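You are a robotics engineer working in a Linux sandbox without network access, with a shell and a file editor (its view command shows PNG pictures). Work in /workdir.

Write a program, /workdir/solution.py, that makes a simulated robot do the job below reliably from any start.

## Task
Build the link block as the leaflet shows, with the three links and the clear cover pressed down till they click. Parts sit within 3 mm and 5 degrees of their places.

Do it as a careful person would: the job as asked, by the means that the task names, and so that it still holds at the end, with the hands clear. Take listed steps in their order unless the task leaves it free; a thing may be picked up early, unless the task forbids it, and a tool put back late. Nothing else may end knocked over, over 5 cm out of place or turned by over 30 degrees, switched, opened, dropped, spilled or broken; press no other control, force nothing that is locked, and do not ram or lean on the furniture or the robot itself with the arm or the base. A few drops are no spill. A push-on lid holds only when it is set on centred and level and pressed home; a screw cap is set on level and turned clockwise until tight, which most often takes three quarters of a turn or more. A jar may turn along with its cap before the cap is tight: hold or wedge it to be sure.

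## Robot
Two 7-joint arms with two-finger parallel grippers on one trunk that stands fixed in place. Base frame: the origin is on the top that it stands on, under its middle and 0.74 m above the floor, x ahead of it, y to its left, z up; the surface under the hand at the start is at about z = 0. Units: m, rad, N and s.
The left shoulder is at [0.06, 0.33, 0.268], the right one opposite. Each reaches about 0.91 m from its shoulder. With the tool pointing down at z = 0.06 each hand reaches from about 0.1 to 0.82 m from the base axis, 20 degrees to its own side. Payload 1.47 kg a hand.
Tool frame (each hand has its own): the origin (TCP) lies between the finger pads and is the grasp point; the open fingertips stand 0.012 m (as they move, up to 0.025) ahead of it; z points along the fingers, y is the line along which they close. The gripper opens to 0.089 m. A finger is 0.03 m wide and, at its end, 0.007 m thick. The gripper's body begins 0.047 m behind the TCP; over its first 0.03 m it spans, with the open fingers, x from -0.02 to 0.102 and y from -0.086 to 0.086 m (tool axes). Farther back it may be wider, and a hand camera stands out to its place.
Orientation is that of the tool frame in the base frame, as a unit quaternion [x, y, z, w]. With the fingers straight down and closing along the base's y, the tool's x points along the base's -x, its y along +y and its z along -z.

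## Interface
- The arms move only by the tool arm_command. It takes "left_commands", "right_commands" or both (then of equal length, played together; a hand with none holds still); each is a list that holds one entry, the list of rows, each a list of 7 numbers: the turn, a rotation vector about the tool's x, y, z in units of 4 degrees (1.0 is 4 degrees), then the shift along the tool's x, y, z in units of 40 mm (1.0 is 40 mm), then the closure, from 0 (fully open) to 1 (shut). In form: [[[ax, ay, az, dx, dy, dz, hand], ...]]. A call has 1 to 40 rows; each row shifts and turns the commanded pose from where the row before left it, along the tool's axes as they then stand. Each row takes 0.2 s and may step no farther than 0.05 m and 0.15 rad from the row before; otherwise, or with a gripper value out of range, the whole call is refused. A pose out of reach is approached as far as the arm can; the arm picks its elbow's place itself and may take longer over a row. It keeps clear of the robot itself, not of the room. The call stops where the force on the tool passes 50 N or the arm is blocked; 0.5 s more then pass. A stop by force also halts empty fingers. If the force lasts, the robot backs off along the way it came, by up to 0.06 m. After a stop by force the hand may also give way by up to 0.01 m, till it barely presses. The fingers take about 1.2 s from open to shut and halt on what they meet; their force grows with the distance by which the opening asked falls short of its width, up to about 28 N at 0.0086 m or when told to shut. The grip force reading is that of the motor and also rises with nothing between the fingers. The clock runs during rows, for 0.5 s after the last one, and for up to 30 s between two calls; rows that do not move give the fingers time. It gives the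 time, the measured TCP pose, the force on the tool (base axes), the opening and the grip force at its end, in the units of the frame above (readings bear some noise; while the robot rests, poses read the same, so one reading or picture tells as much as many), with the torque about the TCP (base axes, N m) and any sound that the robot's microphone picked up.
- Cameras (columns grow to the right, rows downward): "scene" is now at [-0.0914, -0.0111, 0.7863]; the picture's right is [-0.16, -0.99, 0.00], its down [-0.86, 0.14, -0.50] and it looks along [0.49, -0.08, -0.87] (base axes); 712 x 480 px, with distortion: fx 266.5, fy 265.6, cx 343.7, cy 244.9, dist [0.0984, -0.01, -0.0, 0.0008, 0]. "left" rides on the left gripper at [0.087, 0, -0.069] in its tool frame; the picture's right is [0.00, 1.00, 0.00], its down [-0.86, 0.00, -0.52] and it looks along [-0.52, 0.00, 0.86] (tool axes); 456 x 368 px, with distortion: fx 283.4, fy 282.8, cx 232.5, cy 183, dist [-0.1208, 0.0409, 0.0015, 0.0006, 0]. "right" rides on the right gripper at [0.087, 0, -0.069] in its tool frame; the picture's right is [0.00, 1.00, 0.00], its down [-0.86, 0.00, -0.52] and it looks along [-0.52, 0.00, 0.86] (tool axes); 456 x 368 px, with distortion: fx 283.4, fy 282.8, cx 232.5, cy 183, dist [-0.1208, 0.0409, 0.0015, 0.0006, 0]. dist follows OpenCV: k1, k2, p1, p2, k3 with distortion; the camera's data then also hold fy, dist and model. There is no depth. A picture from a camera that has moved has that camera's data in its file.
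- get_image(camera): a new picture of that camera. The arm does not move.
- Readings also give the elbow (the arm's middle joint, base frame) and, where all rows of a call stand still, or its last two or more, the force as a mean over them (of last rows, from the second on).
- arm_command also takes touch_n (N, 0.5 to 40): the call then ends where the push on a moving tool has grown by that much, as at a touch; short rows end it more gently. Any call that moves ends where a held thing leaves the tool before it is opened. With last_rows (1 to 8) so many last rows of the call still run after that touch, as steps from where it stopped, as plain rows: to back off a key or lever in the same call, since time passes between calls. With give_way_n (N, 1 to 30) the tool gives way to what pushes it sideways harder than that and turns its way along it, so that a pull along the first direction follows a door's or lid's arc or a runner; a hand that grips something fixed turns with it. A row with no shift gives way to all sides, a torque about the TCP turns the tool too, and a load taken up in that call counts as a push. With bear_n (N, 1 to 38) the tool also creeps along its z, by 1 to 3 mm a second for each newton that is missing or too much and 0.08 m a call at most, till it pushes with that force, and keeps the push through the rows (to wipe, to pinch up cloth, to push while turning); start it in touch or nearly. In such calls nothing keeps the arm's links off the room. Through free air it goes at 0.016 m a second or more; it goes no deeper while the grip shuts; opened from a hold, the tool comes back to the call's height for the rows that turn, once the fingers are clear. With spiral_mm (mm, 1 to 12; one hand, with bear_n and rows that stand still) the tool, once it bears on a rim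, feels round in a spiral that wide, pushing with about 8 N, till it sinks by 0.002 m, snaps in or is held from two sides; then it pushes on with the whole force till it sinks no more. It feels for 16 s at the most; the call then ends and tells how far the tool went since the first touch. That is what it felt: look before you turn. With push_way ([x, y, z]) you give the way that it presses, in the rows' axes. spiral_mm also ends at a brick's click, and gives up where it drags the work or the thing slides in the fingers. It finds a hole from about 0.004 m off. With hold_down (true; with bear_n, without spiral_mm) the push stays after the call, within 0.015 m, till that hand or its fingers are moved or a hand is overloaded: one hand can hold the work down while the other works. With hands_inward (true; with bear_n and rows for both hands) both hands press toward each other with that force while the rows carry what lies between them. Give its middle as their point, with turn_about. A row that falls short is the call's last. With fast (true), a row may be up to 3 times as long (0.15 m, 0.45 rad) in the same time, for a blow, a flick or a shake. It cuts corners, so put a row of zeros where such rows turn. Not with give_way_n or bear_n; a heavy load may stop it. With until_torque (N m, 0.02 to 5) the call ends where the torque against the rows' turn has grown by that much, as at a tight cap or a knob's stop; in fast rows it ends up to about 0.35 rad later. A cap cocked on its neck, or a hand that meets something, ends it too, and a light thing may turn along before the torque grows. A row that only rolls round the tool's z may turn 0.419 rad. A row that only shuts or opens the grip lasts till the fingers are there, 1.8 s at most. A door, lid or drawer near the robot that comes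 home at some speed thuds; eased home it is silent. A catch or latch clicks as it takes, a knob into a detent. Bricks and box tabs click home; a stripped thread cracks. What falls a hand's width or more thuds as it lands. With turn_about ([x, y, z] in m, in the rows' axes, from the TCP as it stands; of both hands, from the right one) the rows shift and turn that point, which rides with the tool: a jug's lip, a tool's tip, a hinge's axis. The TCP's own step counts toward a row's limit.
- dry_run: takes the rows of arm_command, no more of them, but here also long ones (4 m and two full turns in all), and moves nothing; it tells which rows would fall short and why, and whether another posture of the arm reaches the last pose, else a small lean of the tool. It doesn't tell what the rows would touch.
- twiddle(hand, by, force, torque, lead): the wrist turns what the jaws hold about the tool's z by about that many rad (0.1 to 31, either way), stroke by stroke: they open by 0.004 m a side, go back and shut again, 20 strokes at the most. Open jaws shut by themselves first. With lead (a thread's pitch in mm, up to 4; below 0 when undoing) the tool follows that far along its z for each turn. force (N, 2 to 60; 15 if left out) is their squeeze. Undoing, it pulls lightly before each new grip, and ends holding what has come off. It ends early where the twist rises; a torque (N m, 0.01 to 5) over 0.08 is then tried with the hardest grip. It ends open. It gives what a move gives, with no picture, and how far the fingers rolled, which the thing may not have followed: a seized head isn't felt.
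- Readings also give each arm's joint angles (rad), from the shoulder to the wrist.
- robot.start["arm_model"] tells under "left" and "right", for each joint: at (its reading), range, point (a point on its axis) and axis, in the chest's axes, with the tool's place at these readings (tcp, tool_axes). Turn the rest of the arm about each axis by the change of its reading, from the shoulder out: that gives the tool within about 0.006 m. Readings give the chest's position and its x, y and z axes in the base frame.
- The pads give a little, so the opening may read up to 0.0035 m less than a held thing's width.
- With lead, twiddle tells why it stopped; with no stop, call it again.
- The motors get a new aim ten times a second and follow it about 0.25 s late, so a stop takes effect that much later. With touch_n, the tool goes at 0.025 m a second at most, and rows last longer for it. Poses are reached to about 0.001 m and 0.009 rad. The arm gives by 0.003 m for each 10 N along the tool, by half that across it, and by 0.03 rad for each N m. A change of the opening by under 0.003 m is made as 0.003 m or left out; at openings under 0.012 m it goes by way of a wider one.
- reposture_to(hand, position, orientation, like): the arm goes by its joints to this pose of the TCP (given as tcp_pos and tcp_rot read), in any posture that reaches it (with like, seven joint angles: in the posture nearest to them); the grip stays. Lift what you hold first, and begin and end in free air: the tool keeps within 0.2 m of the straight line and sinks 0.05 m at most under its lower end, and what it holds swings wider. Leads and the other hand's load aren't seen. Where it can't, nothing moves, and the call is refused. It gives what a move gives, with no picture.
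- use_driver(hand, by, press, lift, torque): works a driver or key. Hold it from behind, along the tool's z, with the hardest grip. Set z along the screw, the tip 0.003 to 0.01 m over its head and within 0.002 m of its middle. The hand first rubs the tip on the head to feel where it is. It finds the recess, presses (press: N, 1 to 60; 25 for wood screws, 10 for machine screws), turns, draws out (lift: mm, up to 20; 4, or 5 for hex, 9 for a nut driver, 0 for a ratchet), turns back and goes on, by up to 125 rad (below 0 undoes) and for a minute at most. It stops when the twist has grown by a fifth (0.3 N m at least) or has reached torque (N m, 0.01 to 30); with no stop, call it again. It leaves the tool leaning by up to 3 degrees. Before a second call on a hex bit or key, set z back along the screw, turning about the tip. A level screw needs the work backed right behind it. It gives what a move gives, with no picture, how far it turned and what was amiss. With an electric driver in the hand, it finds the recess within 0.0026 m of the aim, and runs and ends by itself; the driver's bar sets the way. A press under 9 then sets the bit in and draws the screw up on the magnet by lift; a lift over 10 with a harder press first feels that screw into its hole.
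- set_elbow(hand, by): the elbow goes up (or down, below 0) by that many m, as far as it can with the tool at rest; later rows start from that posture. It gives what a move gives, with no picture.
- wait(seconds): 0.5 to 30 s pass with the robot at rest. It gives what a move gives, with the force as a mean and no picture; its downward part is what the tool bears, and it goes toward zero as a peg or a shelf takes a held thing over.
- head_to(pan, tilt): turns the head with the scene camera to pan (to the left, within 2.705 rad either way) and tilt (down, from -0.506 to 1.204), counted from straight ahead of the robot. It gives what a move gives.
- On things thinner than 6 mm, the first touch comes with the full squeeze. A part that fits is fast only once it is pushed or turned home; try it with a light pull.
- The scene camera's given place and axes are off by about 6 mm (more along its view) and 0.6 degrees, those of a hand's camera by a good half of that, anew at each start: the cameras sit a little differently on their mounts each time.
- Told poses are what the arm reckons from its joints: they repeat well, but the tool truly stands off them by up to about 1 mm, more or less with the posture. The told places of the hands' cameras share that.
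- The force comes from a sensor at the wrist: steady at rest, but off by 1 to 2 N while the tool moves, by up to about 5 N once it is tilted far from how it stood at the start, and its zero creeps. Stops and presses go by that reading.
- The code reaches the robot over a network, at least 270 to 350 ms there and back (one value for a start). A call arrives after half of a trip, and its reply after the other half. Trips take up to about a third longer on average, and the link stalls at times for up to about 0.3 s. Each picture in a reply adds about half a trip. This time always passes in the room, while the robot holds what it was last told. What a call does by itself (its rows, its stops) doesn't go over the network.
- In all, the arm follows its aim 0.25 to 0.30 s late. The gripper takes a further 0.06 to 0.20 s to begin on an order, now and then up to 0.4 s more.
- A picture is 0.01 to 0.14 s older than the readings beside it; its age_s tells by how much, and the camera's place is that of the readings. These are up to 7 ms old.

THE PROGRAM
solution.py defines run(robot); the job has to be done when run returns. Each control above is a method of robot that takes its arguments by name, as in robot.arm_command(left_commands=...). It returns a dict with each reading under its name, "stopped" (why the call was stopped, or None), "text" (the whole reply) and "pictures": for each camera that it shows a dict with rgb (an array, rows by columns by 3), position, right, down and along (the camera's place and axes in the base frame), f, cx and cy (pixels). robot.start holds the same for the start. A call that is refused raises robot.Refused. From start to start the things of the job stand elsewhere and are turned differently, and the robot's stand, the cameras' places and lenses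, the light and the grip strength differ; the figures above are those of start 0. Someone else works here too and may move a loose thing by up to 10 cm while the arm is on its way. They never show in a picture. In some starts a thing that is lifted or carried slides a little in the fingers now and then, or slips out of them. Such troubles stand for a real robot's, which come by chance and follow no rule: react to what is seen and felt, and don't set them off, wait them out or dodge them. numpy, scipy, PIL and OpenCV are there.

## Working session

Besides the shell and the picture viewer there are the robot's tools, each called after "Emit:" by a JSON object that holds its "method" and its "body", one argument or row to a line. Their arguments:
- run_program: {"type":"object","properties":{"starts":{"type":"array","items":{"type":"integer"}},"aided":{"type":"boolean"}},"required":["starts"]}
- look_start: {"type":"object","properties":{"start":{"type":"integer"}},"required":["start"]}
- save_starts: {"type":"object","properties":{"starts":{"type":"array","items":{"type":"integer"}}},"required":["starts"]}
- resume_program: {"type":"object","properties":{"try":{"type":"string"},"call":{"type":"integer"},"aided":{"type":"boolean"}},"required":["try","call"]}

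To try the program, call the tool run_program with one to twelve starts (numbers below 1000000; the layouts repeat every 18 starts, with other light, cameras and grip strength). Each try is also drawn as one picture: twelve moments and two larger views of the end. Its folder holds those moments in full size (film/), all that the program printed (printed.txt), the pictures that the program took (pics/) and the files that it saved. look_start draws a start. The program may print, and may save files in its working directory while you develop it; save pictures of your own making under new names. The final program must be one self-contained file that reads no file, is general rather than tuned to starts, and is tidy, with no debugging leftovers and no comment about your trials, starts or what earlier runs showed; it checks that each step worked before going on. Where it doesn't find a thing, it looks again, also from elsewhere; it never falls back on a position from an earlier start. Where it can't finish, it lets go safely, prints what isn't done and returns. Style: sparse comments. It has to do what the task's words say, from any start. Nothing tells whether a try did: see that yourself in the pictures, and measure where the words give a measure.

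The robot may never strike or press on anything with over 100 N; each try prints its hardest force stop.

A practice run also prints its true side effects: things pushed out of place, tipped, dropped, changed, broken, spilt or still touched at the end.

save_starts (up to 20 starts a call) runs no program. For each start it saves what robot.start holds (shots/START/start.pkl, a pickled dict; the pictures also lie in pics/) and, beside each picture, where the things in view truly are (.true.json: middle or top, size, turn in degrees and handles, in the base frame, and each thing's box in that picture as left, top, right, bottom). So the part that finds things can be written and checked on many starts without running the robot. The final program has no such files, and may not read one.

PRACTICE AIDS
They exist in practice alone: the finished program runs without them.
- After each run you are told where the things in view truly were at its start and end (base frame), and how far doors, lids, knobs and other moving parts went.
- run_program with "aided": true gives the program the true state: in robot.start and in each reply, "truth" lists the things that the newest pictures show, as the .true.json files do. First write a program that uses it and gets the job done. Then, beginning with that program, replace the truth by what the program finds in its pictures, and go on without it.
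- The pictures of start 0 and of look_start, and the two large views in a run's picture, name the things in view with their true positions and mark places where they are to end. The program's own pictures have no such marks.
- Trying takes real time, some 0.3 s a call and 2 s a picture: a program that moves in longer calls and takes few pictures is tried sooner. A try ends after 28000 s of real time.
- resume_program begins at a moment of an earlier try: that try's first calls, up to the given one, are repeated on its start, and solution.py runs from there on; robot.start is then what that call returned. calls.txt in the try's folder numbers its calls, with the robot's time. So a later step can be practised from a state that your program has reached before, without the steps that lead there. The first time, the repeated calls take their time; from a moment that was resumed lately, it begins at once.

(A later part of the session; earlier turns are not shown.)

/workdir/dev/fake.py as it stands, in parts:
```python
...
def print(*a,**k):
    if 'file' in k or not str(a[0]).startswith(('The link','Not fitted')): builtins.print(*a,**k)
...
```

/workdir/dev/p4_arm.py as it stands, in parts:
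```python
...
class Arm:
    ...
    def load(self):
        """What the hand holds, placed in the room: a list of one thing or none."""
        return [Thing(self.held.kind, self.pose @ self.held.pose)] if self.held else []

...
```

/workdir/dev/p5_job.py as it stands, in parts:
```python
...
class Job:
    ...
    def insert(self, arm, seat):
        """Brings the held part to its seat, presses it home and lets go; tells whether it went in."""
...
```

```bash
cd /workdir; cat > tmp/c1.py <<'E'
import glob,cv2,numpy as np,os,re
rows=[]
seen=set()
for d in sorted(glob.glob('shots/*'))+sorted(glob.glob('runs/*_start*')):
    s=int(re.findall(r'\d+',d)[-1])
    if s in seen: continue
    for h in('left','right'):
        f=f'{d}/pics/000_{h}.png'
        if not os.path.exists(f): continue
        seen.add(s)
        rgb=cv2.GaussianBlur(cv2.imread(f)[...,::-1].astype(np.float32),(0,0),.6)
        l=np.log(rgb+8); red,blue,light=l[...,0]-l[...,1],l[...,2]-l[...,1],l.max(2)
        old=(red<-0.1)&(blue<-0.04)&(blue>-0.35)&(light>4)
        new=(red+blue<-0.25)&(red<0)&(blue<0)&(light>3.6)
        rows.append((s,h=='left',old.mean(),new.mean(),*[np.median(c[new]) for c in(red,blue,light)],*[np.median(c[old]) if old.any() else np.nan for c in(red,blue,light)]))
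R=np.array(rows); np.save('tmp/casts.npy',R); np.set_printoptions(precision=3,suppress=True,linewidth=200)
print(len(R)); 
for name,v in (('red',R[:,4]),('blue',R[:,5]),('sum',R[:,4]+R[:,5]),('light',R[:,6]),('old/new',R[:,2]/R[:,3]),('new',R[:,3])): print(name,np.percentile(v,(0,1,5,25,50,75,95,99,100)))
for k in (4,5,6):
    o=np.argsort(R[:,k]); print(R[o[:4]]); print(R[o[-6:]]); print()
import matplotlib; matplotlib.use('Agg'); import matplotlib.pyplot as P
P.scatter(R[:,4],R[:,5],c=R[:,6]); P.colorbar(); P.savefig('tmp/v.png')
E
python tmp/c1.py
```

```text
326
red [nan nan nan nan nan nan nan nan nan]
blue [nan nan nan nan nan nan nan nan nan]
sum [nan nan nan nan nan nan nan nan nan]
light [nan nan nan nan nan nan nan nan nan]
old/new [nan nan nan nan nan nan nan nan nan]
new [0.    0.161 0.224 0.283 0.32  0.35  0.416 0.439 0.496]
[[ 901.       1.       0.364    0.362   -0.305   -0.105    4.879   -0.304   -0.104    4.88 ]
 [  58.       1.       0.352    0.347   -0.289   -0.123    4.978   -0.289   -0.123    4.977]
 [3015.       0.       0.334    0.332   -0.264   -0.116    4.844   -0.263   -0.116    4.844]
 [  13.       1.       0.388    0.395   -0.257   -0.083    4.733   -0.257   -0.082    4.741]]
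[[  60.       0.       0.034    0.224   -0.078   -0.214    4.823   -0.107   -0.23     4.743]
 [2019.       1.       0.038    0.346   -0.077   -0.245    4.639   -0.106   -0.26     4.523]
 [2032.       1.       0.022    0.312   -0.069   -0.262    4.877   -0.106   -0.285    4.722]
 [3016.       1.       0.005    0.365   -0.064   -0.257    4.703   -0.103   -0.275    4.657]
 [3058.       0.       0.004    0.279   -0.061   -0.246    4.811   -0.104   -0.268    4.647]
 [3013.       0.       0.       0.         nan      nan      nan      nan      nan      nan]]

[[3009.       0.       0.237    0.311   -0.117   -0.28     4.83    -0.124   -0.285    4.839]
 [   0.       1.       0.226    0.329   -0.112   -0.276    4.676   -0.119   -0.279    4.677]
 [  93.       1.       0.361    0.387   -0.139   -0.272    4.83    -0.141   -0.272    4.833]
 [ 108.       0.       0.052    0.323   -0.078   -0.27     4.794   -0.11    -0.287    4.74 ]]
[[  20.       0.       0.26     0.212   -0.194   -0.107    4.761   -0.189   -0.102    4.798]
 [  20.       1.       0.436    0.409   -0.215   -0.106    4.824   -0.214   -0.105    4.832]
 [ 901.       1.       0.364    0.362   -0.305   -0.105    4.879   -0.304   -0.104    4.88 ]
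 [3018.       0.       0.209    0.198   -0.227   -0.085    4.923   -0.225   -0.084    4.92 ]
 [  13.       1.       0.388    0.395   -0.257   -0.083    4.733   -0.257   -0.082    4.741]
 [3013.       0.       0.       0.         nan      nan      nan      nan      nan      nan]]

[[3030.       1.       0.327    0.347   -0.159   -0.204    4.456   -0.16    -0.203    4.464]
 [ 914.       1.       0.281    0.294   -0.169   -0.209    4.475   -0.169   -0.208    4.482]
 [3037.       1.       0.234    0.384   -0.107   -0.246    4.48    -0.116   -0.251    4.444]
 [3007.       1.       0.288    0.187   -0.171   -0.107    4.484   -0.161   -0.1      4.54 ]]
[[3017.       1.       0.308    0.301   -0.148   -0.161    5.028   -0.147   -0.16     5.037]
 [   5.       0.       0.346    0.328   -0.168   -0.187    5.029   -0.166   -0.185    4.995]
 [3033.       1.       0.42     0.416   -0.172   -0.158    5.046   -0.171   -0.157    5.046]
 [  12.       0.       0.201    0.21    -0.142   -0.239    5.062   -0.143   -0.24     5.069]
 [ 208.       0.       0.256    0.255   -0.202   -0.174    5.083   -0.202   -0.174    5.083]
 [3013.       0.       0.       0.         nan      nan      nan      nan      nan      nan]]
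numpy/_core/fromnumeric.py:3860: RuntimeWarning: Mean of empty slice.
  return _methods._mean(a, axis=axis, dtype=dtype,
numpy/_core/_methods.py:144: RuntimeWarning: invalid value encountered in divide
  ret = ret.dtype.type(ret / rcount)
/workdir/tmp/c1.py:18: RuntimeWarning: invalid value encountered in divide
  for name,v in (('red',R[:,4]),('blue',R[:,5]),('sum',R[:,4]+R[:,5]),('light',R[:,6]),('old/new',R[:,2]/R[:,3]),('new',R[:,3])): print(name,np.percentile(v,(0,1,5,25,50,75,95,99,100)))
Traceback (most recent call last):
  File "/workdir/tmp/c1.py", line 21, in <module>
    import matplotlib; matplotlib.use('Agg'); import matplotlib.pyplot as P
    ^^^^^^^^^^^^^^^^^
ModuleNotFoundError: No module named 'matplotlib'
```

```bash
cd /workdir; python - <<'E'
import numpy as np,cv2
R=np.load('tmp/casts.npy'); np.set_printoptions(precision=3,suppress=True,linewidth=200)
for name,v in (('red',R[:,4]),('blue',R[:,5]),('sum',R[:,4]+R[:,5]),('light',R[:,6]),('old/new',R[:,2]/(R[:,3]+1e-9)),('new',R[:,3])): print(name,np.nanpercentile(v,(0,1,5,25,50,75,95,99,100)))
o=np.argsort(-(R[:,4]+R[:,5])); print(R[o[:8]])
o=np.argsort(R[:,2]); print(R[o[:16]])
fs=['3013/pics/000_right','3013/pics/000_left','3058/pics/000_right','3016/pics/000_left','3007/pics/000_left','13/pics/000_left']
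ims=[cv2.imread(f'shots/{f}.png') for f in fs]
for im,f in zip(ims,fs): cv2.putText(im,f,(3,20),0,0.6,(0,255,255),2)
cv2.imwrite('tmp/v.png',np.vstack([np.hstack(ims[:3]),np.hstack(ims[3:])]))
E
```

```text
red [-0.305 -0.254 -0.225 -0.189 -0.171 -0.147 -0.112 -0.078 -0.061]
blue [-0.28  -0.27  -0.248 -0.211 -0.191 -0.166 -0.13  -0.106 -0.083]
sum [-0.448 -0.419 -0.399 -0.376 -0.358 -0.339 -0.314 -0.3   -0.278]
light [4.456 4.486 4.576 4.702 4.777 4.843 4.948 5.029 5.083]
old/new [0.    0.08  0.691 0.962 0.991 1.026 1.104 1.178 1.542]
new [0.    0.161 0.224 0.283 0.32  0.35  0.416 0.439 0.496]
[[3007.       1.       0.288    0.187   -0.171   -0.107    4.484   -0.161   -0.1      4.54 ]
 [  60.       0.       0.034    0.224   -0.078   -0.214    4.823   -0.107   -0.23     4.743]
 [3000.       0.       0.208    0.176   -0.159   -0.134    4.946   -0.154   -0.131    4.954]
 [3048.       1.       0.338    0.351   -0.129   -0.171    4.674   -0.129   -0.171    4.675]
 [  20.       0.       0.26     0.212   -0.194   -0.107    4.761   -0.189   -0.102    4.798]
 [3058.       0.       0.004    0.279   -0.061   -0.246    4.811   -0.104   -0.268    4.647]
 [3013.       1.       0.329    0.307   -0.147   -0.161    4.778   -0.146   -0.16     4.784]
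 [   9.       1.       0.396    0.37    -0.171   -0.138    4.816   -0.169   -0.137    4.822]]
[[3013.       0.       0.       0.         nan      nan      nan      nan      nan      nan]
 [3058.       0.       0.004    0.279   -0.061   -0.246    4.811   -0.104   -0.268    4.647]
 [3016.       1.       0.005    0.365   -0.064   -0.257    4.703   -0.103   -0.275    4.657]
 [2032.       1.       0.022    0.312   -0.069   -0.262    4.877   -0.106   -0.285    4.722]
 [  60.       0.       0.034    0.224   -0.078   -0.214    4.823   -0.107   -0.23     4.743]
 [2019.       1.       0.038    0.346   -0.077   -0.245    4.639   -0.106   -0.26     4.523]
 [ 108.       0.       0.052    0.323   -0.078   -0.27     4.794   -0.11    -0.287    4.74 ]
 [3031.       1.       0.061    0.386   -0.082   -0.245    4.895   -0.107   -0.255    4.9  ]
 [  10.       0.       0.079    0.299   -0.086   -0.255    4.596   -0.11    -0.269    4.515]
 [ 114.       0.       0.086    0.107   -0.125   -0.197    4.788   -0.132   -0.201    4.753]
 [3012.       0.       0.102    0.103   -0.138   -0.176    4.714   -0.138   -0.176    4.716]
 [1042.       1.       0.139    0.305   -0.098   -0.234    4.802   -0.113   -0.244    4.731]
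 [   6.       0.       0.156    0.156   -0.199   -0.19     4.63    -0.199   -0.19     4.63 ]
 [3051.       0.       0.159    0.316   -0.1     -0.236    4.647   -0.114   -0.243    4.63 ]
 [3048.       0.       0.162    0.173   -0.131   -0.207    4.645   -0.133   -0.208    4.64 ]
 [3028.       0.       0.164    0.284   -0.105   -0.266    4.878   -0.121   -0.275    4.845]]
```

View /workdir/tmp/v.png

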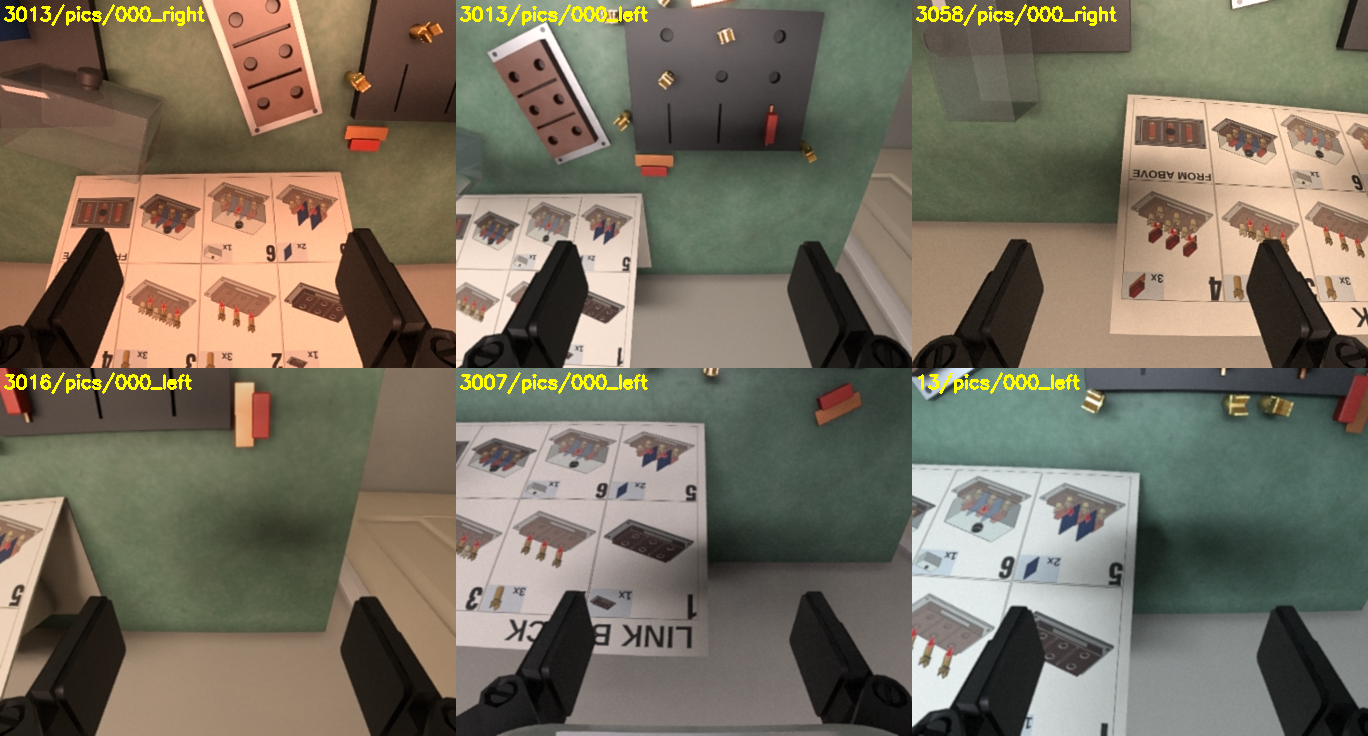

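```bash
cd /workdir; cat > tmp/c2.py <<'E'
import glob,cv2,numpy as np,os,re
np.set_printoptions(precision=3,suppress=True,linewidth=200)
def tints(f):
    rgb=cv2.GaussianBlur(cv2.imread(f)[...,::-1].astype(np.float32),(0,0),.6)
    l=np.log(rgb+8); return np.dstack([l[...,0]-l[...,1],l[...,2]-l[...,1],l.max(2)])
def first(t):
    t=t[t[...,2]>4]
    ref=np.median(t[t[:,0]<np.percentile(t[:,0],12)],0)
    for _ in range(3): ref=np.median(t[np.linalg.norm(t[:,:2]-ref[:2],axis=1)<0.08],0)
    return ref
if __name__=='__main__':
  print('3013',first(tints('shots/3013/pics/000_right.png')))
  for d in ('030_start2032','030_start2019','021_start901','029_start208'):
    for h in('left','right'):
        fs=sorted(glob.glob(f'runs/{d}/pics/*_{h}.png')); ref=first(tints(fs[0])); out=[]
        for f in fs:
            t=tints(f); m=(np.linalg.norm(t[...,:2]-ref[:2],axis=2)<0.09)&(t[...,2]>4)
            out.append([m.mean(),*(np.median(t[m],0) if m.any() else [np.nan]*3)])
        out=np.array(out); print(d,h,ref,first(tints(fs[1])),len(fs)); print(np.nanpercentile(out,(0,5,50,95,100),axis=0).T)
E
python tmp/c2.py
```

```text
3013 [ 0.136 -0.334  4.822]
030_start2032 left [-0.069 -0.262  4.882] [-0.074 -0.267  4.777] 88
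[[ 0.121  0.276  0.412  0.549  0.619]
 [-0.088 -0.081 -0.069 -0.059 -0.055]
 [-0.281 -0.269 -0.26  -0.252 -0.239]
 [ 4.606  4.727  4.896  5.055  5.127]]
030_start2032 right [-0.134 -0.221  4.843] [-0.134 -0.222  4.761] 90
[[ 0.113  0.23   0.425  0.569  0.591]
 [-0.151 -0.145 -0.131 -0.121 -0.116]
 [-0.23  -0.225 -0.219 -0.21  -0.172]
 [ 4.628  4.725  4.843  4.94   4.993]]
030_start2019 left [-0.077 -0.244  4.645] [-0.068 -0.233  4.86 ] 50
[[ 0.177  0.185  0.407  0.545  0.687]
 [-0.092 -0.089 -0.071 -0.061 -0.056]
 [-0.253 -0.246 -0.236 -0.231 -0.228]
 [ 4.627  4.65   4.858  4.976  5.018]]
030_start2019 right [-0.124 -0.209  4.693] [-0.114 -0.201  4.777] 62
[[ 0.202  0.296  0.456  0.556  0.582]
 [-0.14  -0.135 -0.121 -0.109 -0.105]
 [-0.216 -0.215 -0.208 -0.2   -0.146]
 [ 4.54   4.685  4.851  4.966  5.002]]
021_start901 left [-0.305 -0.105  4.881] [-0.305 -0.102  4.902] 132
[[ 0.202  0.264  0.442  0.551  0.653]
 [-0.318 -0.312 -0.298 -0.291 -0.286]
 [-0.116 -0.109 -0.098 -0.094 -0.092]
 [ 4.587  4.802  4.944  5.07   5.174]]
021_start901 right [-0.179 -0.157  4.837] [-0.173 -0.154  4.9  ] 172
[[ 0.164  0.289  0.445  0.561  0.643]
 [-0.194 -0.188 -0.174 -0.166 -0.161]
 [-0.168 -0.163 -0.155 -0.15  -0.109]
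 [ 4.515  4.688  4.856  4.971  5.101]]
029_start208 left [-0.149 -0.192  4.93 ] [-0.134 -0.171  5.068] 71
[[ 0.312  0.341  0.495  0.587  0.683]
 [-0.16  -0.158 -0.146 -0.133 -0.129]
 [-0.196 -0.192 -0.184 -0.174 -0.166]
 [ 4.597  4.82   4.979  5.103  5.181]]
029_start208 right [-0.203 -0.174  5.084] [-0.192 -0.167  5.249] 50
[[ 0.13   0.273  0.472  0.528  0.607]
 [-0.217 -0.215 -0.199 -0.188 -0.188]
 [-0.186 -0.184 -0.173 -0.168 -0.166]
 [ 4.944  4.986  5.196  5.291  5.334]]
```

Emit:
{"method": "save_starts", "body": {
  "starts": [3060,3061,3062,3063,3064,3065,3066,3067,3068,3069,3070,3071,3072,3073,3074,3075,3076,3077,3078,3079]
}}

```text
shots/3060: start.pkl, pics/000_scene.true.json, pics/000_right.true.json, pics/000_left.true.json
shots/3061: start.pkl, pics/000_scene.true.json, pics/000_right.true.json, pics/000_left.true.json
shots/3062: start.pkl, pics/000_scene.true.json, pics/000_right.true.json, pics/000_left.true.json
shots/3063: start.pkl, pics/000_scene.true.json, pics/000_right.true.json, pics/000_left.true.json
shots/3064: start.pkl, pics/000_scene.true.json, pics/000_right.true.json, pics/000_left.true.json
shots/3065: start.pkl, pics/000_scene.true.json, pics/000_right.true.json, pics/000_left.true.json
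shots/3066: start.pkl, pics/000_scene.true.json, pics/000_right.true.json, pics/000_left.true.json
shots/3067: start.pkl, pics/000_scene.true.json, pics/000_right.true.json, pics/000_left.true.json
shots/3068: start.pkl, pics/000_scene.true.json, pics/000_right.true.json, pics/000_left.true.json
shots/3069: start.pkl, pics/000_scene.true.json, pics/000_right.true.json, pics/000_left.true.json
shots/3070: start.pkl, pics/000_scene.true.json, pics/000_right.true.json, pics/000_left.true.json
shots/3071: start.pkl, pics/000_scene.true.json, pics/000_right.true.json, pics/000_left.true.json
shots/3072: start.pkl, pics/000_scene.true.json, pics/000_right.true.json, pics/000_left.true.json
shots/3073: start.pkl, pics/000_scene.true.json, pics/000_right.true.json, pics/000_left.true.json
shots/3074: start.pkl, pics/000_scene.true.json, pics/000_right.true.json, pics/000_left.true.json
shots/3075: start.pkl, pics/000_scene.true.json, pics/000_right.true.json, pics/000_left.true.json
shots/3076: start.pkl, pics/000_scene.true.json, pics/000_right.true.json, pics/000_left.true.json
shots/3077: start.pkl, pics/000_scene.true.json, pics/000_right.true.json, pics/000_left.true.json
shots/3078: start.pkl, pics/000_scene.true.json, pics/000_right.true.json, pics/000_left.true.json
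shots/3079: start.pkl, pics/000_scene.true.json, pics/000_right.true.json, pics/000_left.true.json
```

Emit:
{"method": "save_starts", "body": {
  "starts": [3080,3081,3082,3083,3084,3085,3086,3087,3088,3089,3090,3091,3092,3093,3094,3095,3096,3097,3098,3099]
}}

```text
shots/3080: start.pkl, pics/000_scene.true.json, pics/000_right.true.json, pics/000_left.true.json
shots/3081: start.pkl, pics/000_scene.true.json, pics/000_right.true.json, pics/000_left.true.json
shots/3082: start.pkl, pics/000_scene.true.json, pics/000_right.true.json, pics/000_left.true.json
shots/3083: start.pkl, pics/000_scene.true.json, pics/000_right.true.json, pics/000_left.true.json
shots/3084: start.pkl, pics/000_scene.true.json, pics/000_right.true.json, pics/000_left.true.json
shots/3085: start.pkl, pics/000_scene.true.json, pics/000_right.true.json, pics/000_left.true.json
shots/3086: start.pkl, pics/000_scene.true.json, pics/000_right.true.json, pics/000_left.true.json
shots/3087: start.pkl, pics/000_scene.true.json, pics/000_right.true.json, pics/000_left.true.json
shots/3088: start.pkl, pics/000_scene.true.json, pics/000_right.true.json, pics/000_left.true.json
shots/3089: start.pkl, pics/000_scene.true.json, pics/000_right.true.json, pics/000_left.true.json
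shots/3090: start.pkl, pics/000_scene.true.json, pics/000_right.true.json, pics/000_left.true.json
shots/3091: start.pkl, pics/000_scene.true.json, pics/000_right.true.json, pics/000_left.true.json
shots/3092: start.pkl, pics/000_scene.true.json, pics/000_right.true.json, pics/000_left.true.json
shots/3093: start.pkl, pics/000_scene.true.json, pics/000_right.true.json, pics/000_left.true.json
shots/3094: start.pkl, pics/000_scene.true.json, pics/000_right.true.json, pics/000_left.true.json
shots/3095: start.pkl, pics/000_scene.true.json, pics/000_right.true.json, pics/000_left.true.json
shots/3096: start.pkl, pics/000_scene.true.json, pics/000_right.true.json, pics/000_left.true.json
shots/3097: start.pkl, pics/000_scene.true.json, pics/000_right.true.json, pics/000_left.true.json
shots/3098: start.pkl, pics/000_scene.true.json, pics/000_right.true.json, pics/000_left.true.json
shots/3099: start.pkl, pics/000_scene.true.json, pics/000_right.true.json, pics/000_left.true.json
```

Emit:
{"method": "save_starts", "body": {
  "starts": [3100,3101,3102,3103,3104,3105,3106,3107,3108,3109,3110,3111,3112,3113,3114,3115,3116,3117,3118,3119]
}}

```text
shots/3100: start.pkl, pics/000_scene.true.json, pics/000_right.true.json, pics/000_left.true.json
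shots/3101: start.pkl, pics/000_scene.true.json, pics/000_right.true.json, pics/000_left.true.json
shots/3102: start.pkl, pics/000_scene.true.json, pics/000_right.true.json, pics/000_left.true.json
shots/3103: start.pkl, pics/000_scene.true.json, pics/000_right.true.json, pics/000_left.true.json
shots/3104: start.pkl, pics/000_scene.true.json, pics/000_right.true.json, pics/000_left.true.json
shots/3105: start.pkl, pics/000_scene.true.json, pics/000_right.true.json, pics/000_left.true.json
shots/3106: start.pkl, pics/000_scene.true.json, pics/000_right.true.json, pics/000_left.true.json
shots/3107: start.pkl, pics/000_scene.true.json, pics/000_right.true.json, pics/000_left.true.json
shots/3108: start.pkl, pics/000_scene.true.json, pics/000_right.true.json, pics/000_left.true.json
shots/3109: start.pkl, pics/000_scene.true.json, pics/000_right.true.json, pics/000_left.true.json
shots/3110: start.pkl, pics/000_scene.true.json, pics/000_right.true.json, pics/000_left.true.json
shots/3111: start.pkl, pics/000_scene.true.json, pics/000_right.true.json, pics/000_left.true.json
shots/3112: start.pkl, pics/000_scene.true.json, pics/000_right.true.json, pics/000_left.true.json
shots/3113: start.pkl, pics/000_scene.true.json, pics/000_right.true.json, pics/000_left.true.json
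shots/3114: start.pkl, pics/000_scene.true.json, pics/000_right.true.json, pics/000_left.true.json
shots/3115: start.pkl, pics/000_scene.true.json, pics/000_right.true.json, pics/000_left.true.json
shots/3116: start.pkl, pics/000_scene.true.json, pics/000_right.true.json, pics/000_left.true.json
shots/3117: start.pkl, pics/000_scene.true.json, pics/000_right.true.json, pics/000_left.true.json
shots/3118: start.pkl, pics/000_scene.true.json, pics/000_right.true.json, pics/000_left.true.json
shots/3119: start.pkl, pics/000_scene.true.json, pics/000_right.true.json, pics/000_left.true.json
```

Emit:
{"method": "save_starts", "body": {
  "starts": [3120,3121,3122,3123,3124,3125,3126,3127,3128,3129,3130,3131,3132,3133,3134,3135,3136,3137,3138,3139]
}}

```text
shots/3120: start.pkl, pics/000_scene.true.json, pics/000_right.true.json, pics/000_left.true.json
shots/3121: start.pkl, pics/000_scene.true.json, pics/000_right.true.json, pics/000_left.true.json
shots/3122: start.pkl, pics/000_scene.true.json, pics/000_right.true.json, pics/000_left.true.json
shots/3123: start.pkl, pics/000_scene.true.json, pics/000_right.true.json, pics/000_left.true.json
shots/3124: start.pkl, pics/000_scene.true.json, pics/000_right.true.json, pics/000_left.true.json
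shots/3125: start.pkl, pics/000_scene.true.json, pics/000_right.true.json, pics/000_left.true.json
shots/3126: start.pkl, pics/000_scene.true.json, pics/000_right.true.json, pics/000_left.true.json
shots/3127: start.pkl, pics/000_scene.true.json, pics/000_right.true.json, pics/000_left.true.json
shots/3128: start.pkl, pics/000_scene.true.json, pics/000_right.true.json, pics/000_left.true.json
shots/3129: start.pkl, pics/000_scene.true.json, pics/000_right.true.json, pics/000_left.true.json
shots/3130: start.pkl, pics/000_scene.true.json, pics/000_right.true.json, pics/000_left.true.json
shots/3131: start.pkl, pics/000_scene.true.json, pics/000_right.true.json, pics/000_left.true.json
shots/3132: start.pkl, pics/000_scene.true.json, pics/000_right.true.json, pics/000_left.true.json
shots/3133: start.pkl, pics/000_scene.true.json, pics/000_right.true.json, pics/000_left.true.json
shots/3134: start.pkl, pics/000_scene.true.json, pics/000_right.true.json, pics/000_left.true.json
shots/3135: start.pkl, pics/000_scene.true.json, pics/000_right.true.json, pics/000_left.true.json
shots/3136: start.pkl, pics/000_scene.true.json, pics/000_right.true.json, pics/000_left.true.json
shots/3137: start.pkl, pics/000_scene.true.json, pics/000_right.true.json, pics/000_left.true.json
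shots/3138: start.pkl, pics/000_scene.true.json, pics/000_right.true.json, pics/000_left.true.json
shots/3139: start.pkl, pics/000_scene.true.json, pics/000_right.true.json, pics/000_left.true.json
```

```bash
cd /workdir; cat > tmp/c3.py <<'E'
import sys; sys.path.insert(0,'tmp')
from c2 import *
rows=[];seen=set()
for d in sorted(glob.glob('shots/*'))+sorted(glob.glob('runs/*_start*')):
    s=int(re.findall(r'\d+',d)[-1])
    if s in seen: continue
    for k,h in enumerate(('left','right','scene')):
        f=f'{d}/pics/000_{h}.png'
        if not os.path.exists(f) or s==0: continue
        seen.add(s)
        t=tints(f); ref=first(t); m=(np.linalg.norm(t[...,:2]-ref[:2],axis=2)<0.09)&(t[...,2]>4)
        im=cv2.imread(f).astype(np.float32); g=im[...,1]
        mm=cv2.erode(m.astype(np.uint8),np.ones((5,5)))>0
        d_=(im[...,2]-im[...,1]); noise=np.std((d_-cv2.blur(d_,(5,5)))[mm]) if mm.any() else np.nan
        n2=np.median(abs(g-cv2.blur(g,(3,3)))[mm]) if mm.any() else np.nan
        def grad(x): return np.hypot(cv2.Sobel(x,-1,1,0),cv2.Sobel(x,-1,0,1))
        a,b=grad(g),grad(cv2.GaussianBlur(g,(0,0),1.5)); top=b>np.percentile(b,99.5)
        rows.append((s,k,m.mean(),*ref,noise,n2,np.mean(a[top])/np.mean(b[top]),(im.max(2)>250).mean()))
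R=np.array(rows); np.save('tmp/casts.npy',R)
for sub in (R[R[:,1]<2],R[R[:,1]==2]):
    print(len(sub))
    for k,name in enumerate('share red blue light cnoise noise sharp clip'.split(),2):
        o=np.argsort(sub[:,k]); print(name,np.nanpercentile(sub[:,k],(0,1,5,50,95,99,100)),'low',[(int(r[0]),int(r[1])) for r in sub[o[:4]]],'high',[(int(r[0]),int(r[1])) for r in sub[o[-4:]]])
    o=np.argsort(-np.hypot(sub[:,3]+.17,sub[:,4]+.19)); print(sub[o[:10]])
E
python tmp/c3.py
```

```text
484
share [0.068 0.172 0.233 0.319 0.407 0.444 0.487] low [(3084, 1), (3012, 1), (114, 1), (6, 1)] high [(3035, 1), (74, 0), (3026, 0), (3062, 0)]
red [-0.305 -0.246 -0.225 -0.169 -0.113 -0.077  0.136] low [(901, 0), (58, 0), (3015, 1), (13, 0)] high [(2032, 0), (3016, 0), (3058, 1), (3013, 1)]
blue [-0.334 -0.267 -0.246 -0.19  -0.129 -0.105 -0.082] low [(3013, 1), (3009, 1), (93, 0), (108, 1)] high [(20, 1), (3007, 0), (3018, 1), (13, 0)]
light [4.464 4.506 4.583 4.774 4.961 5.042 5.101] low [(3030, 0), (914, 0), (3037, 0), (2024, 0)] high [(3063, 1), (12, 1), (208, 1), (3069, 0)]
cnoise [0.553 0.56  0.586 0.848 1.476 1.546 1.582] low [(3051, 0), (914, 0), (3073, 0), (3068, 0)] high [(3100, 0), (115, 0), (3029, 1), (3069, 0)]
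noise [0.444 0.444 0.444 0.778 1.333 1.333 1.444] low [(2030, 0), (2025, 1), (1032, 0), (3023, 0)] high [(48, 1), (86, 1), (90, 1), (3100, 0)]
sharp [1.417 1.446 1.493 1.72  1.946 2.04  2.103] low [(119, 1), (6, 0), (3122, 1), (3093, 0)] high [(3034, 1), (114, 1), (3048, 1), (3061, 0)]
clip [0.    0.    0.    0.002 0.085 0.157 0.225] low [(1042, 1), (3024, 1), (3026, 1), (3027, 0)] high [(3063, 1), (4, 1), (12, 1), (208, 1)]
[[3013.       1.       0.301    0.136   -0.334    4.822    0.872    0.778    1.809    0.153]
 [ 901.       0.       0.353   -0.305   -0.105    4.881    0.747    0.667    1.877    0.04 ]
 [  13.       0.       0.387   -0.257   -0.082    4.743    0.903    0.778    1.56     0.   ]
 [  58.       0.       0.336   -0.291   -0.124    4.977    1.304    1.111    1.735    0.066]
 [3016.       0.       0.379   -0.063   -0.256    4.704    0.63     0.444    1.572    0.   ]
 [2032.       0.       0.318   -0.069   -0.262    4.882    1.119    1.       1.738    0.116]
 [3058.       1.       0.316   -0.058   -0.244    4.828    1.07     0.889    1.747    0.013]
 [ 108.       1.       0.325   -0.078   -0.27     4.799    0.61     0.556    1.841    0.009]
 [3018.       1.       0.21    -0.225   -0.084    4.92     1.031    0.889    1.718    0.008]
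 [3015.       1.       0.329   -0.264   -0.116    4.845    1.19     1.       1.734    0.012]]
242
share [0.111 0.123 0.134 0.192 0.271 0.303 0.325] low [(3056, 2), (3002, 2), (212, 2), (5, 2)] high [(24, 2), (42, 2), (3035, 2), (3125, 2)]
red [-0.254 -0.241 -0.211 -0.158 -0.106 -0.088 -0.084] low [(3060, 2), (68, 2), (3022, 2), (3114, 2)] high [(4, 2), (115, 2), (82, 2), (60, 2)]
blue [-0.307 -0.254 -0.232 -0.182 -0.119 -0.106 -0.1  ] low [(93, 2), (2028, 2), (3116, 2), (3138, 2)] high [(3041, 2), (1029, 2), (3127, 2), (3060, 2)]
light [4.423 4.45  4.522 4.668 4.803 4.904 4.949] low [(3118, 2), (900, 2), (3051, 2), (3138, 2)] high [(16, 2), (3084, 2), (3035, 2), (3049, 2)]
cnoise [0.56  0.568 0.589 0.814 1.411 1.528 1.57 ] low [(900, 2), (914, 2), (42, 2), (3081, 2)] high [(101, 2), (3020, 2), (2020, 2), (3056, 2)]
noise [0.556 0.556 0.556 0.889 1.333 1.444 1.444] low [(1, 2), (10, 2), (11, 2), (13, 2)] high [(3056, 2), (3126, 2), (33, 2), (2020, 2)]
sharp [1.525 1.555 1.604 1.717 1.875 1.922 1.942] low [(1032, 2), (3001, 2), (13, 2), (3012, 2)] high [(3045, 2), (5, 2), (3104, 2), (3049, 2)]
clip [0.    0.    0.    0.081 0.152 0.185 0.221] low [(3001, 2), (3016, 2), (3039, 2), (3024, 2)] high [(25, 2), (3109, 2), (3087, 2), (3049, 2)]
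[[  93.       2.       0.171   -0.116   -0.307    4.604    0.847    0.889    1.841    0.   ]
 [3060.       2.       0.186   -0.254   -0.1      4.787    1.092    1.111    1.856    0.104]
 [  68.       2.       0.149   -0.245   -0.114    4.644    1.042    1.       1.675    0.066]
 [3073.       2.       0.205   -0.227   -0.109    4.756    0.891    0.889    1.687    0.13 ]
 [3127.       2.       0.205   -0.216   -0.103    4.58     1.085    1.       1.637    0.069]
 [  60.       2.       0.219   -0.084   -0.234    4.621    0.811    0.667    1.606    0.093]
 [2028.       2.       0.253   -0.106   -0.262    4.605    1.108    1.111    1.768    0.003]
 [3138.       2.       0.196   -0.099   -0.254    4.45     0.693    0.667    1.585    0.007]
 [1029.       2.       0.159   -0.205   -0.105    4.753    1.358    1.333    1.796    0.105]
 [3104.       2.       0.148   -0.103   -0.252    4.712    1.061    1.111    1.931    0.155]]
```

```bash
cd /workdir; cat > tmp/c4.py <<'E'
import sys; sys.path.insert(0,'tmp')
from c2 import *
import multiprocessing as mp
cv2.setNumThreads(1)
def est(t):
    t=t[::3,::3]; n=t.shape[0]*t.shape[1]
    t=t[(t[...,2]>4)&(t[...,1]<-0.02)]
    if len(t)<50: return [0,np.nan,np.nan,np.nan]
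    mat=t[t[:,0]<=np.percentile(t[:,0],8)]
    for _ in range(3): mat=t[np.linalg.norm(t[:,:2]-np.median(mat[:,:2],0),axis=1)<0.08]
    return [len(mat)/n,*np.median(mat,0)]
def one(d):
    out=[]
    for h in('left','right'):
        fs=sorted(glob.glob(f'{d}/pics/*_{h}.png'))
        if len(fs)<3: continue
        E=np.array([est(tints(f)) for f in fs]); dev=np.linalg.norm(E[:,1:3]-np.nanmedian(E[:,1:3],0),axis=1)
        out+=[(f,e,x) for f,e,x in zip(fs,E,dev)]
    return out
if __name__=='__main__':
    with mp.Pool(2) as P: A=sum(P.map(one,sorted(glob.glob('runs/0[123]*_start*'))),[])
    print(len(A),np.nanpercentile([a[2] for a in A],(50,95,99,99.9)),np.percentile([a[1][0] for a in A],(0,.1,1,5)))
    for f,e,x in sorted(A,key=lambda a:-np.nan_to_num(a[2],nan=9))[:25]: print(f,e,round(x,3))
    print()
    for f,e,x in sorted(A,key=lambda a:a[1][0])[:10]: print(f,e,round(x,3))
E
OMP_NUM_THREADS=1 python tmp/c4.py
```

```text
8632 [0.005 0.019 0.026 0.068] [0.08  0.113 0.18  0.267]
runs/021_start902/pics/231_right.png [ 0.823  0.021 -0.073  4.862] 0.234
runs/019_start905/pics/283_left.png [ 0.791  0.058 -0.13   4.733] 0.23
runs/030_start2033/pics/327_right.png [ 0.141 -0.224 -0.15   4.718] 0.08
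runs/030_start2029/pics/330_right.png [ 0.132 -0.223 -0.154  4.551] 0.079
runs/026_start125/pics/439_right.png [ 0.145 -0.228 -0.123  4.696] 0.073
runs/018_start85/pics/345_right.png [ 0.178 -0.219 -0.105  4.315] 0.072
runs/017_start63/pics/349_right.png [ 0.228 -0.188 -0.068  4.559] 0.071
runs/026_start115/pics/343_left.png [ 0.366 -0.155 -0.082  4.876] 0.069
runs/029_start1017/pics/410_right.png [ 0.234 -0.185 -0.143  4.665] 0.069
runs/030_start2019/pics/406_right.png [ 0.243 -0.138 -0.142  4.527] 0.068
runs/030_start2025/pics/329_right.png [ 0.236 -0.202 -0.11   4.422] 0.067
runs/017_start67/pics/685_right.png [ 0.142 -0.251 -0.069  4.503] 0.066
runs/028_start908/pics/355_right.png [ 0.444 -0.212 -0.078  4.854] 0.065
runs/018_start75/pics/438_right.png [ 0.229 -0.165 -0.156  4.877] 0.063
runs/021_start901/pics/1138_right.png [ 0.182 -0.205 -0.101  4.527] 0.063
runs/014_start39/pics/359_right.png [ 0.226 -0.218 -0.119  4.636] 0.061
runs/030_start2032/pics/621_right.png [ 0.152 -0.135 -0.159  4.637] 0.059
runs/028_start908/pics/357_right.png [ 0.206 -0.254 -0.086  4.808] 0.052
runs/026_start114/pics/442_right.png [ 0.135 -0.16  -0.212  4.843] 0.044
runs/026_start115/pics/347_left.png [ 0.233 -0.19  -0.101  4.856] 0.044
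runs/025_start111/pics/466_right.png [ 0.251 -0.187 -0.139  4.795] 0.044
runs/027_start907/pics/345_left.png [ 0.3   -0.133 -0.157  4.776] 0.042
runs/026_start114/pics/447_right.png [ 0.183 -0.152 -0.211  4.813] 0.037
runs/021_start906/pics/451_right.png [ 0.127 -0.254 -0.139  4.947] 0.036
runs/029_start203/pics/359_right.png [ 0.183 -0.21  -0.196  4.802] 0.034

runs/021_start903/pics/718_right.png [ 0.08  -0.146 -0.222  4.688] 0.004
runs/026_start110/pics/226_left.png [ 0.086 -0.216 -0.186  4.647] 0.013
runs/029_start1029/pics/475_right.png [ 0.087 -0.188 -0.124  4.634] 0.004
runs/027_start907/pics/265_left.png [ 0.092 -0.163 -0.2    4.682] 0.013
runs/026_start115/pics/250_left.png [ 0.094 -0.19  -0.146  4.825] 0.006
runs/017_start64/pics/297_right.png [ 0.109 -0.149 -0.207  4.776] 0.008
runs/025_start119/pics/198_left.png [ 0.11  -0.183 -0.193  5.027] 0.013
runs/014_start39/pics/234_left.png [ 0.11  -0.181 -0.193  5.008] 0.012
runs/018_start82/pics/396_right.png [ 0.112 -0.155 -0.202  4.789] 0.009
runs/025_start108/pics/324_right.png [ 0.113 -0.083 -0.272  4.8  ] 0.008
```

```bash
cd /workdir; python - <<'E'
import cv2,numpy as np
fs=['021_start902/pics/231_right','019_start905/pics/283_left','030_start2033/pics/327_right','026_start115/pics/343_left','017_start67/pics/685_right','021_start903/pics/718_right']
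ims=[cv2.imread(f'runs/{f}.png') for f in fs]
for im,f in zip(ims,fs): cv2.putText(im,f,(3,20),0,0.6,(0,255,255),2)
cv2.imwrite('tmp/v.png',np.vstack([np.hstack(ims[:3]),np.hstack(ims[3:])]))
E
```

```text
(no output)
```

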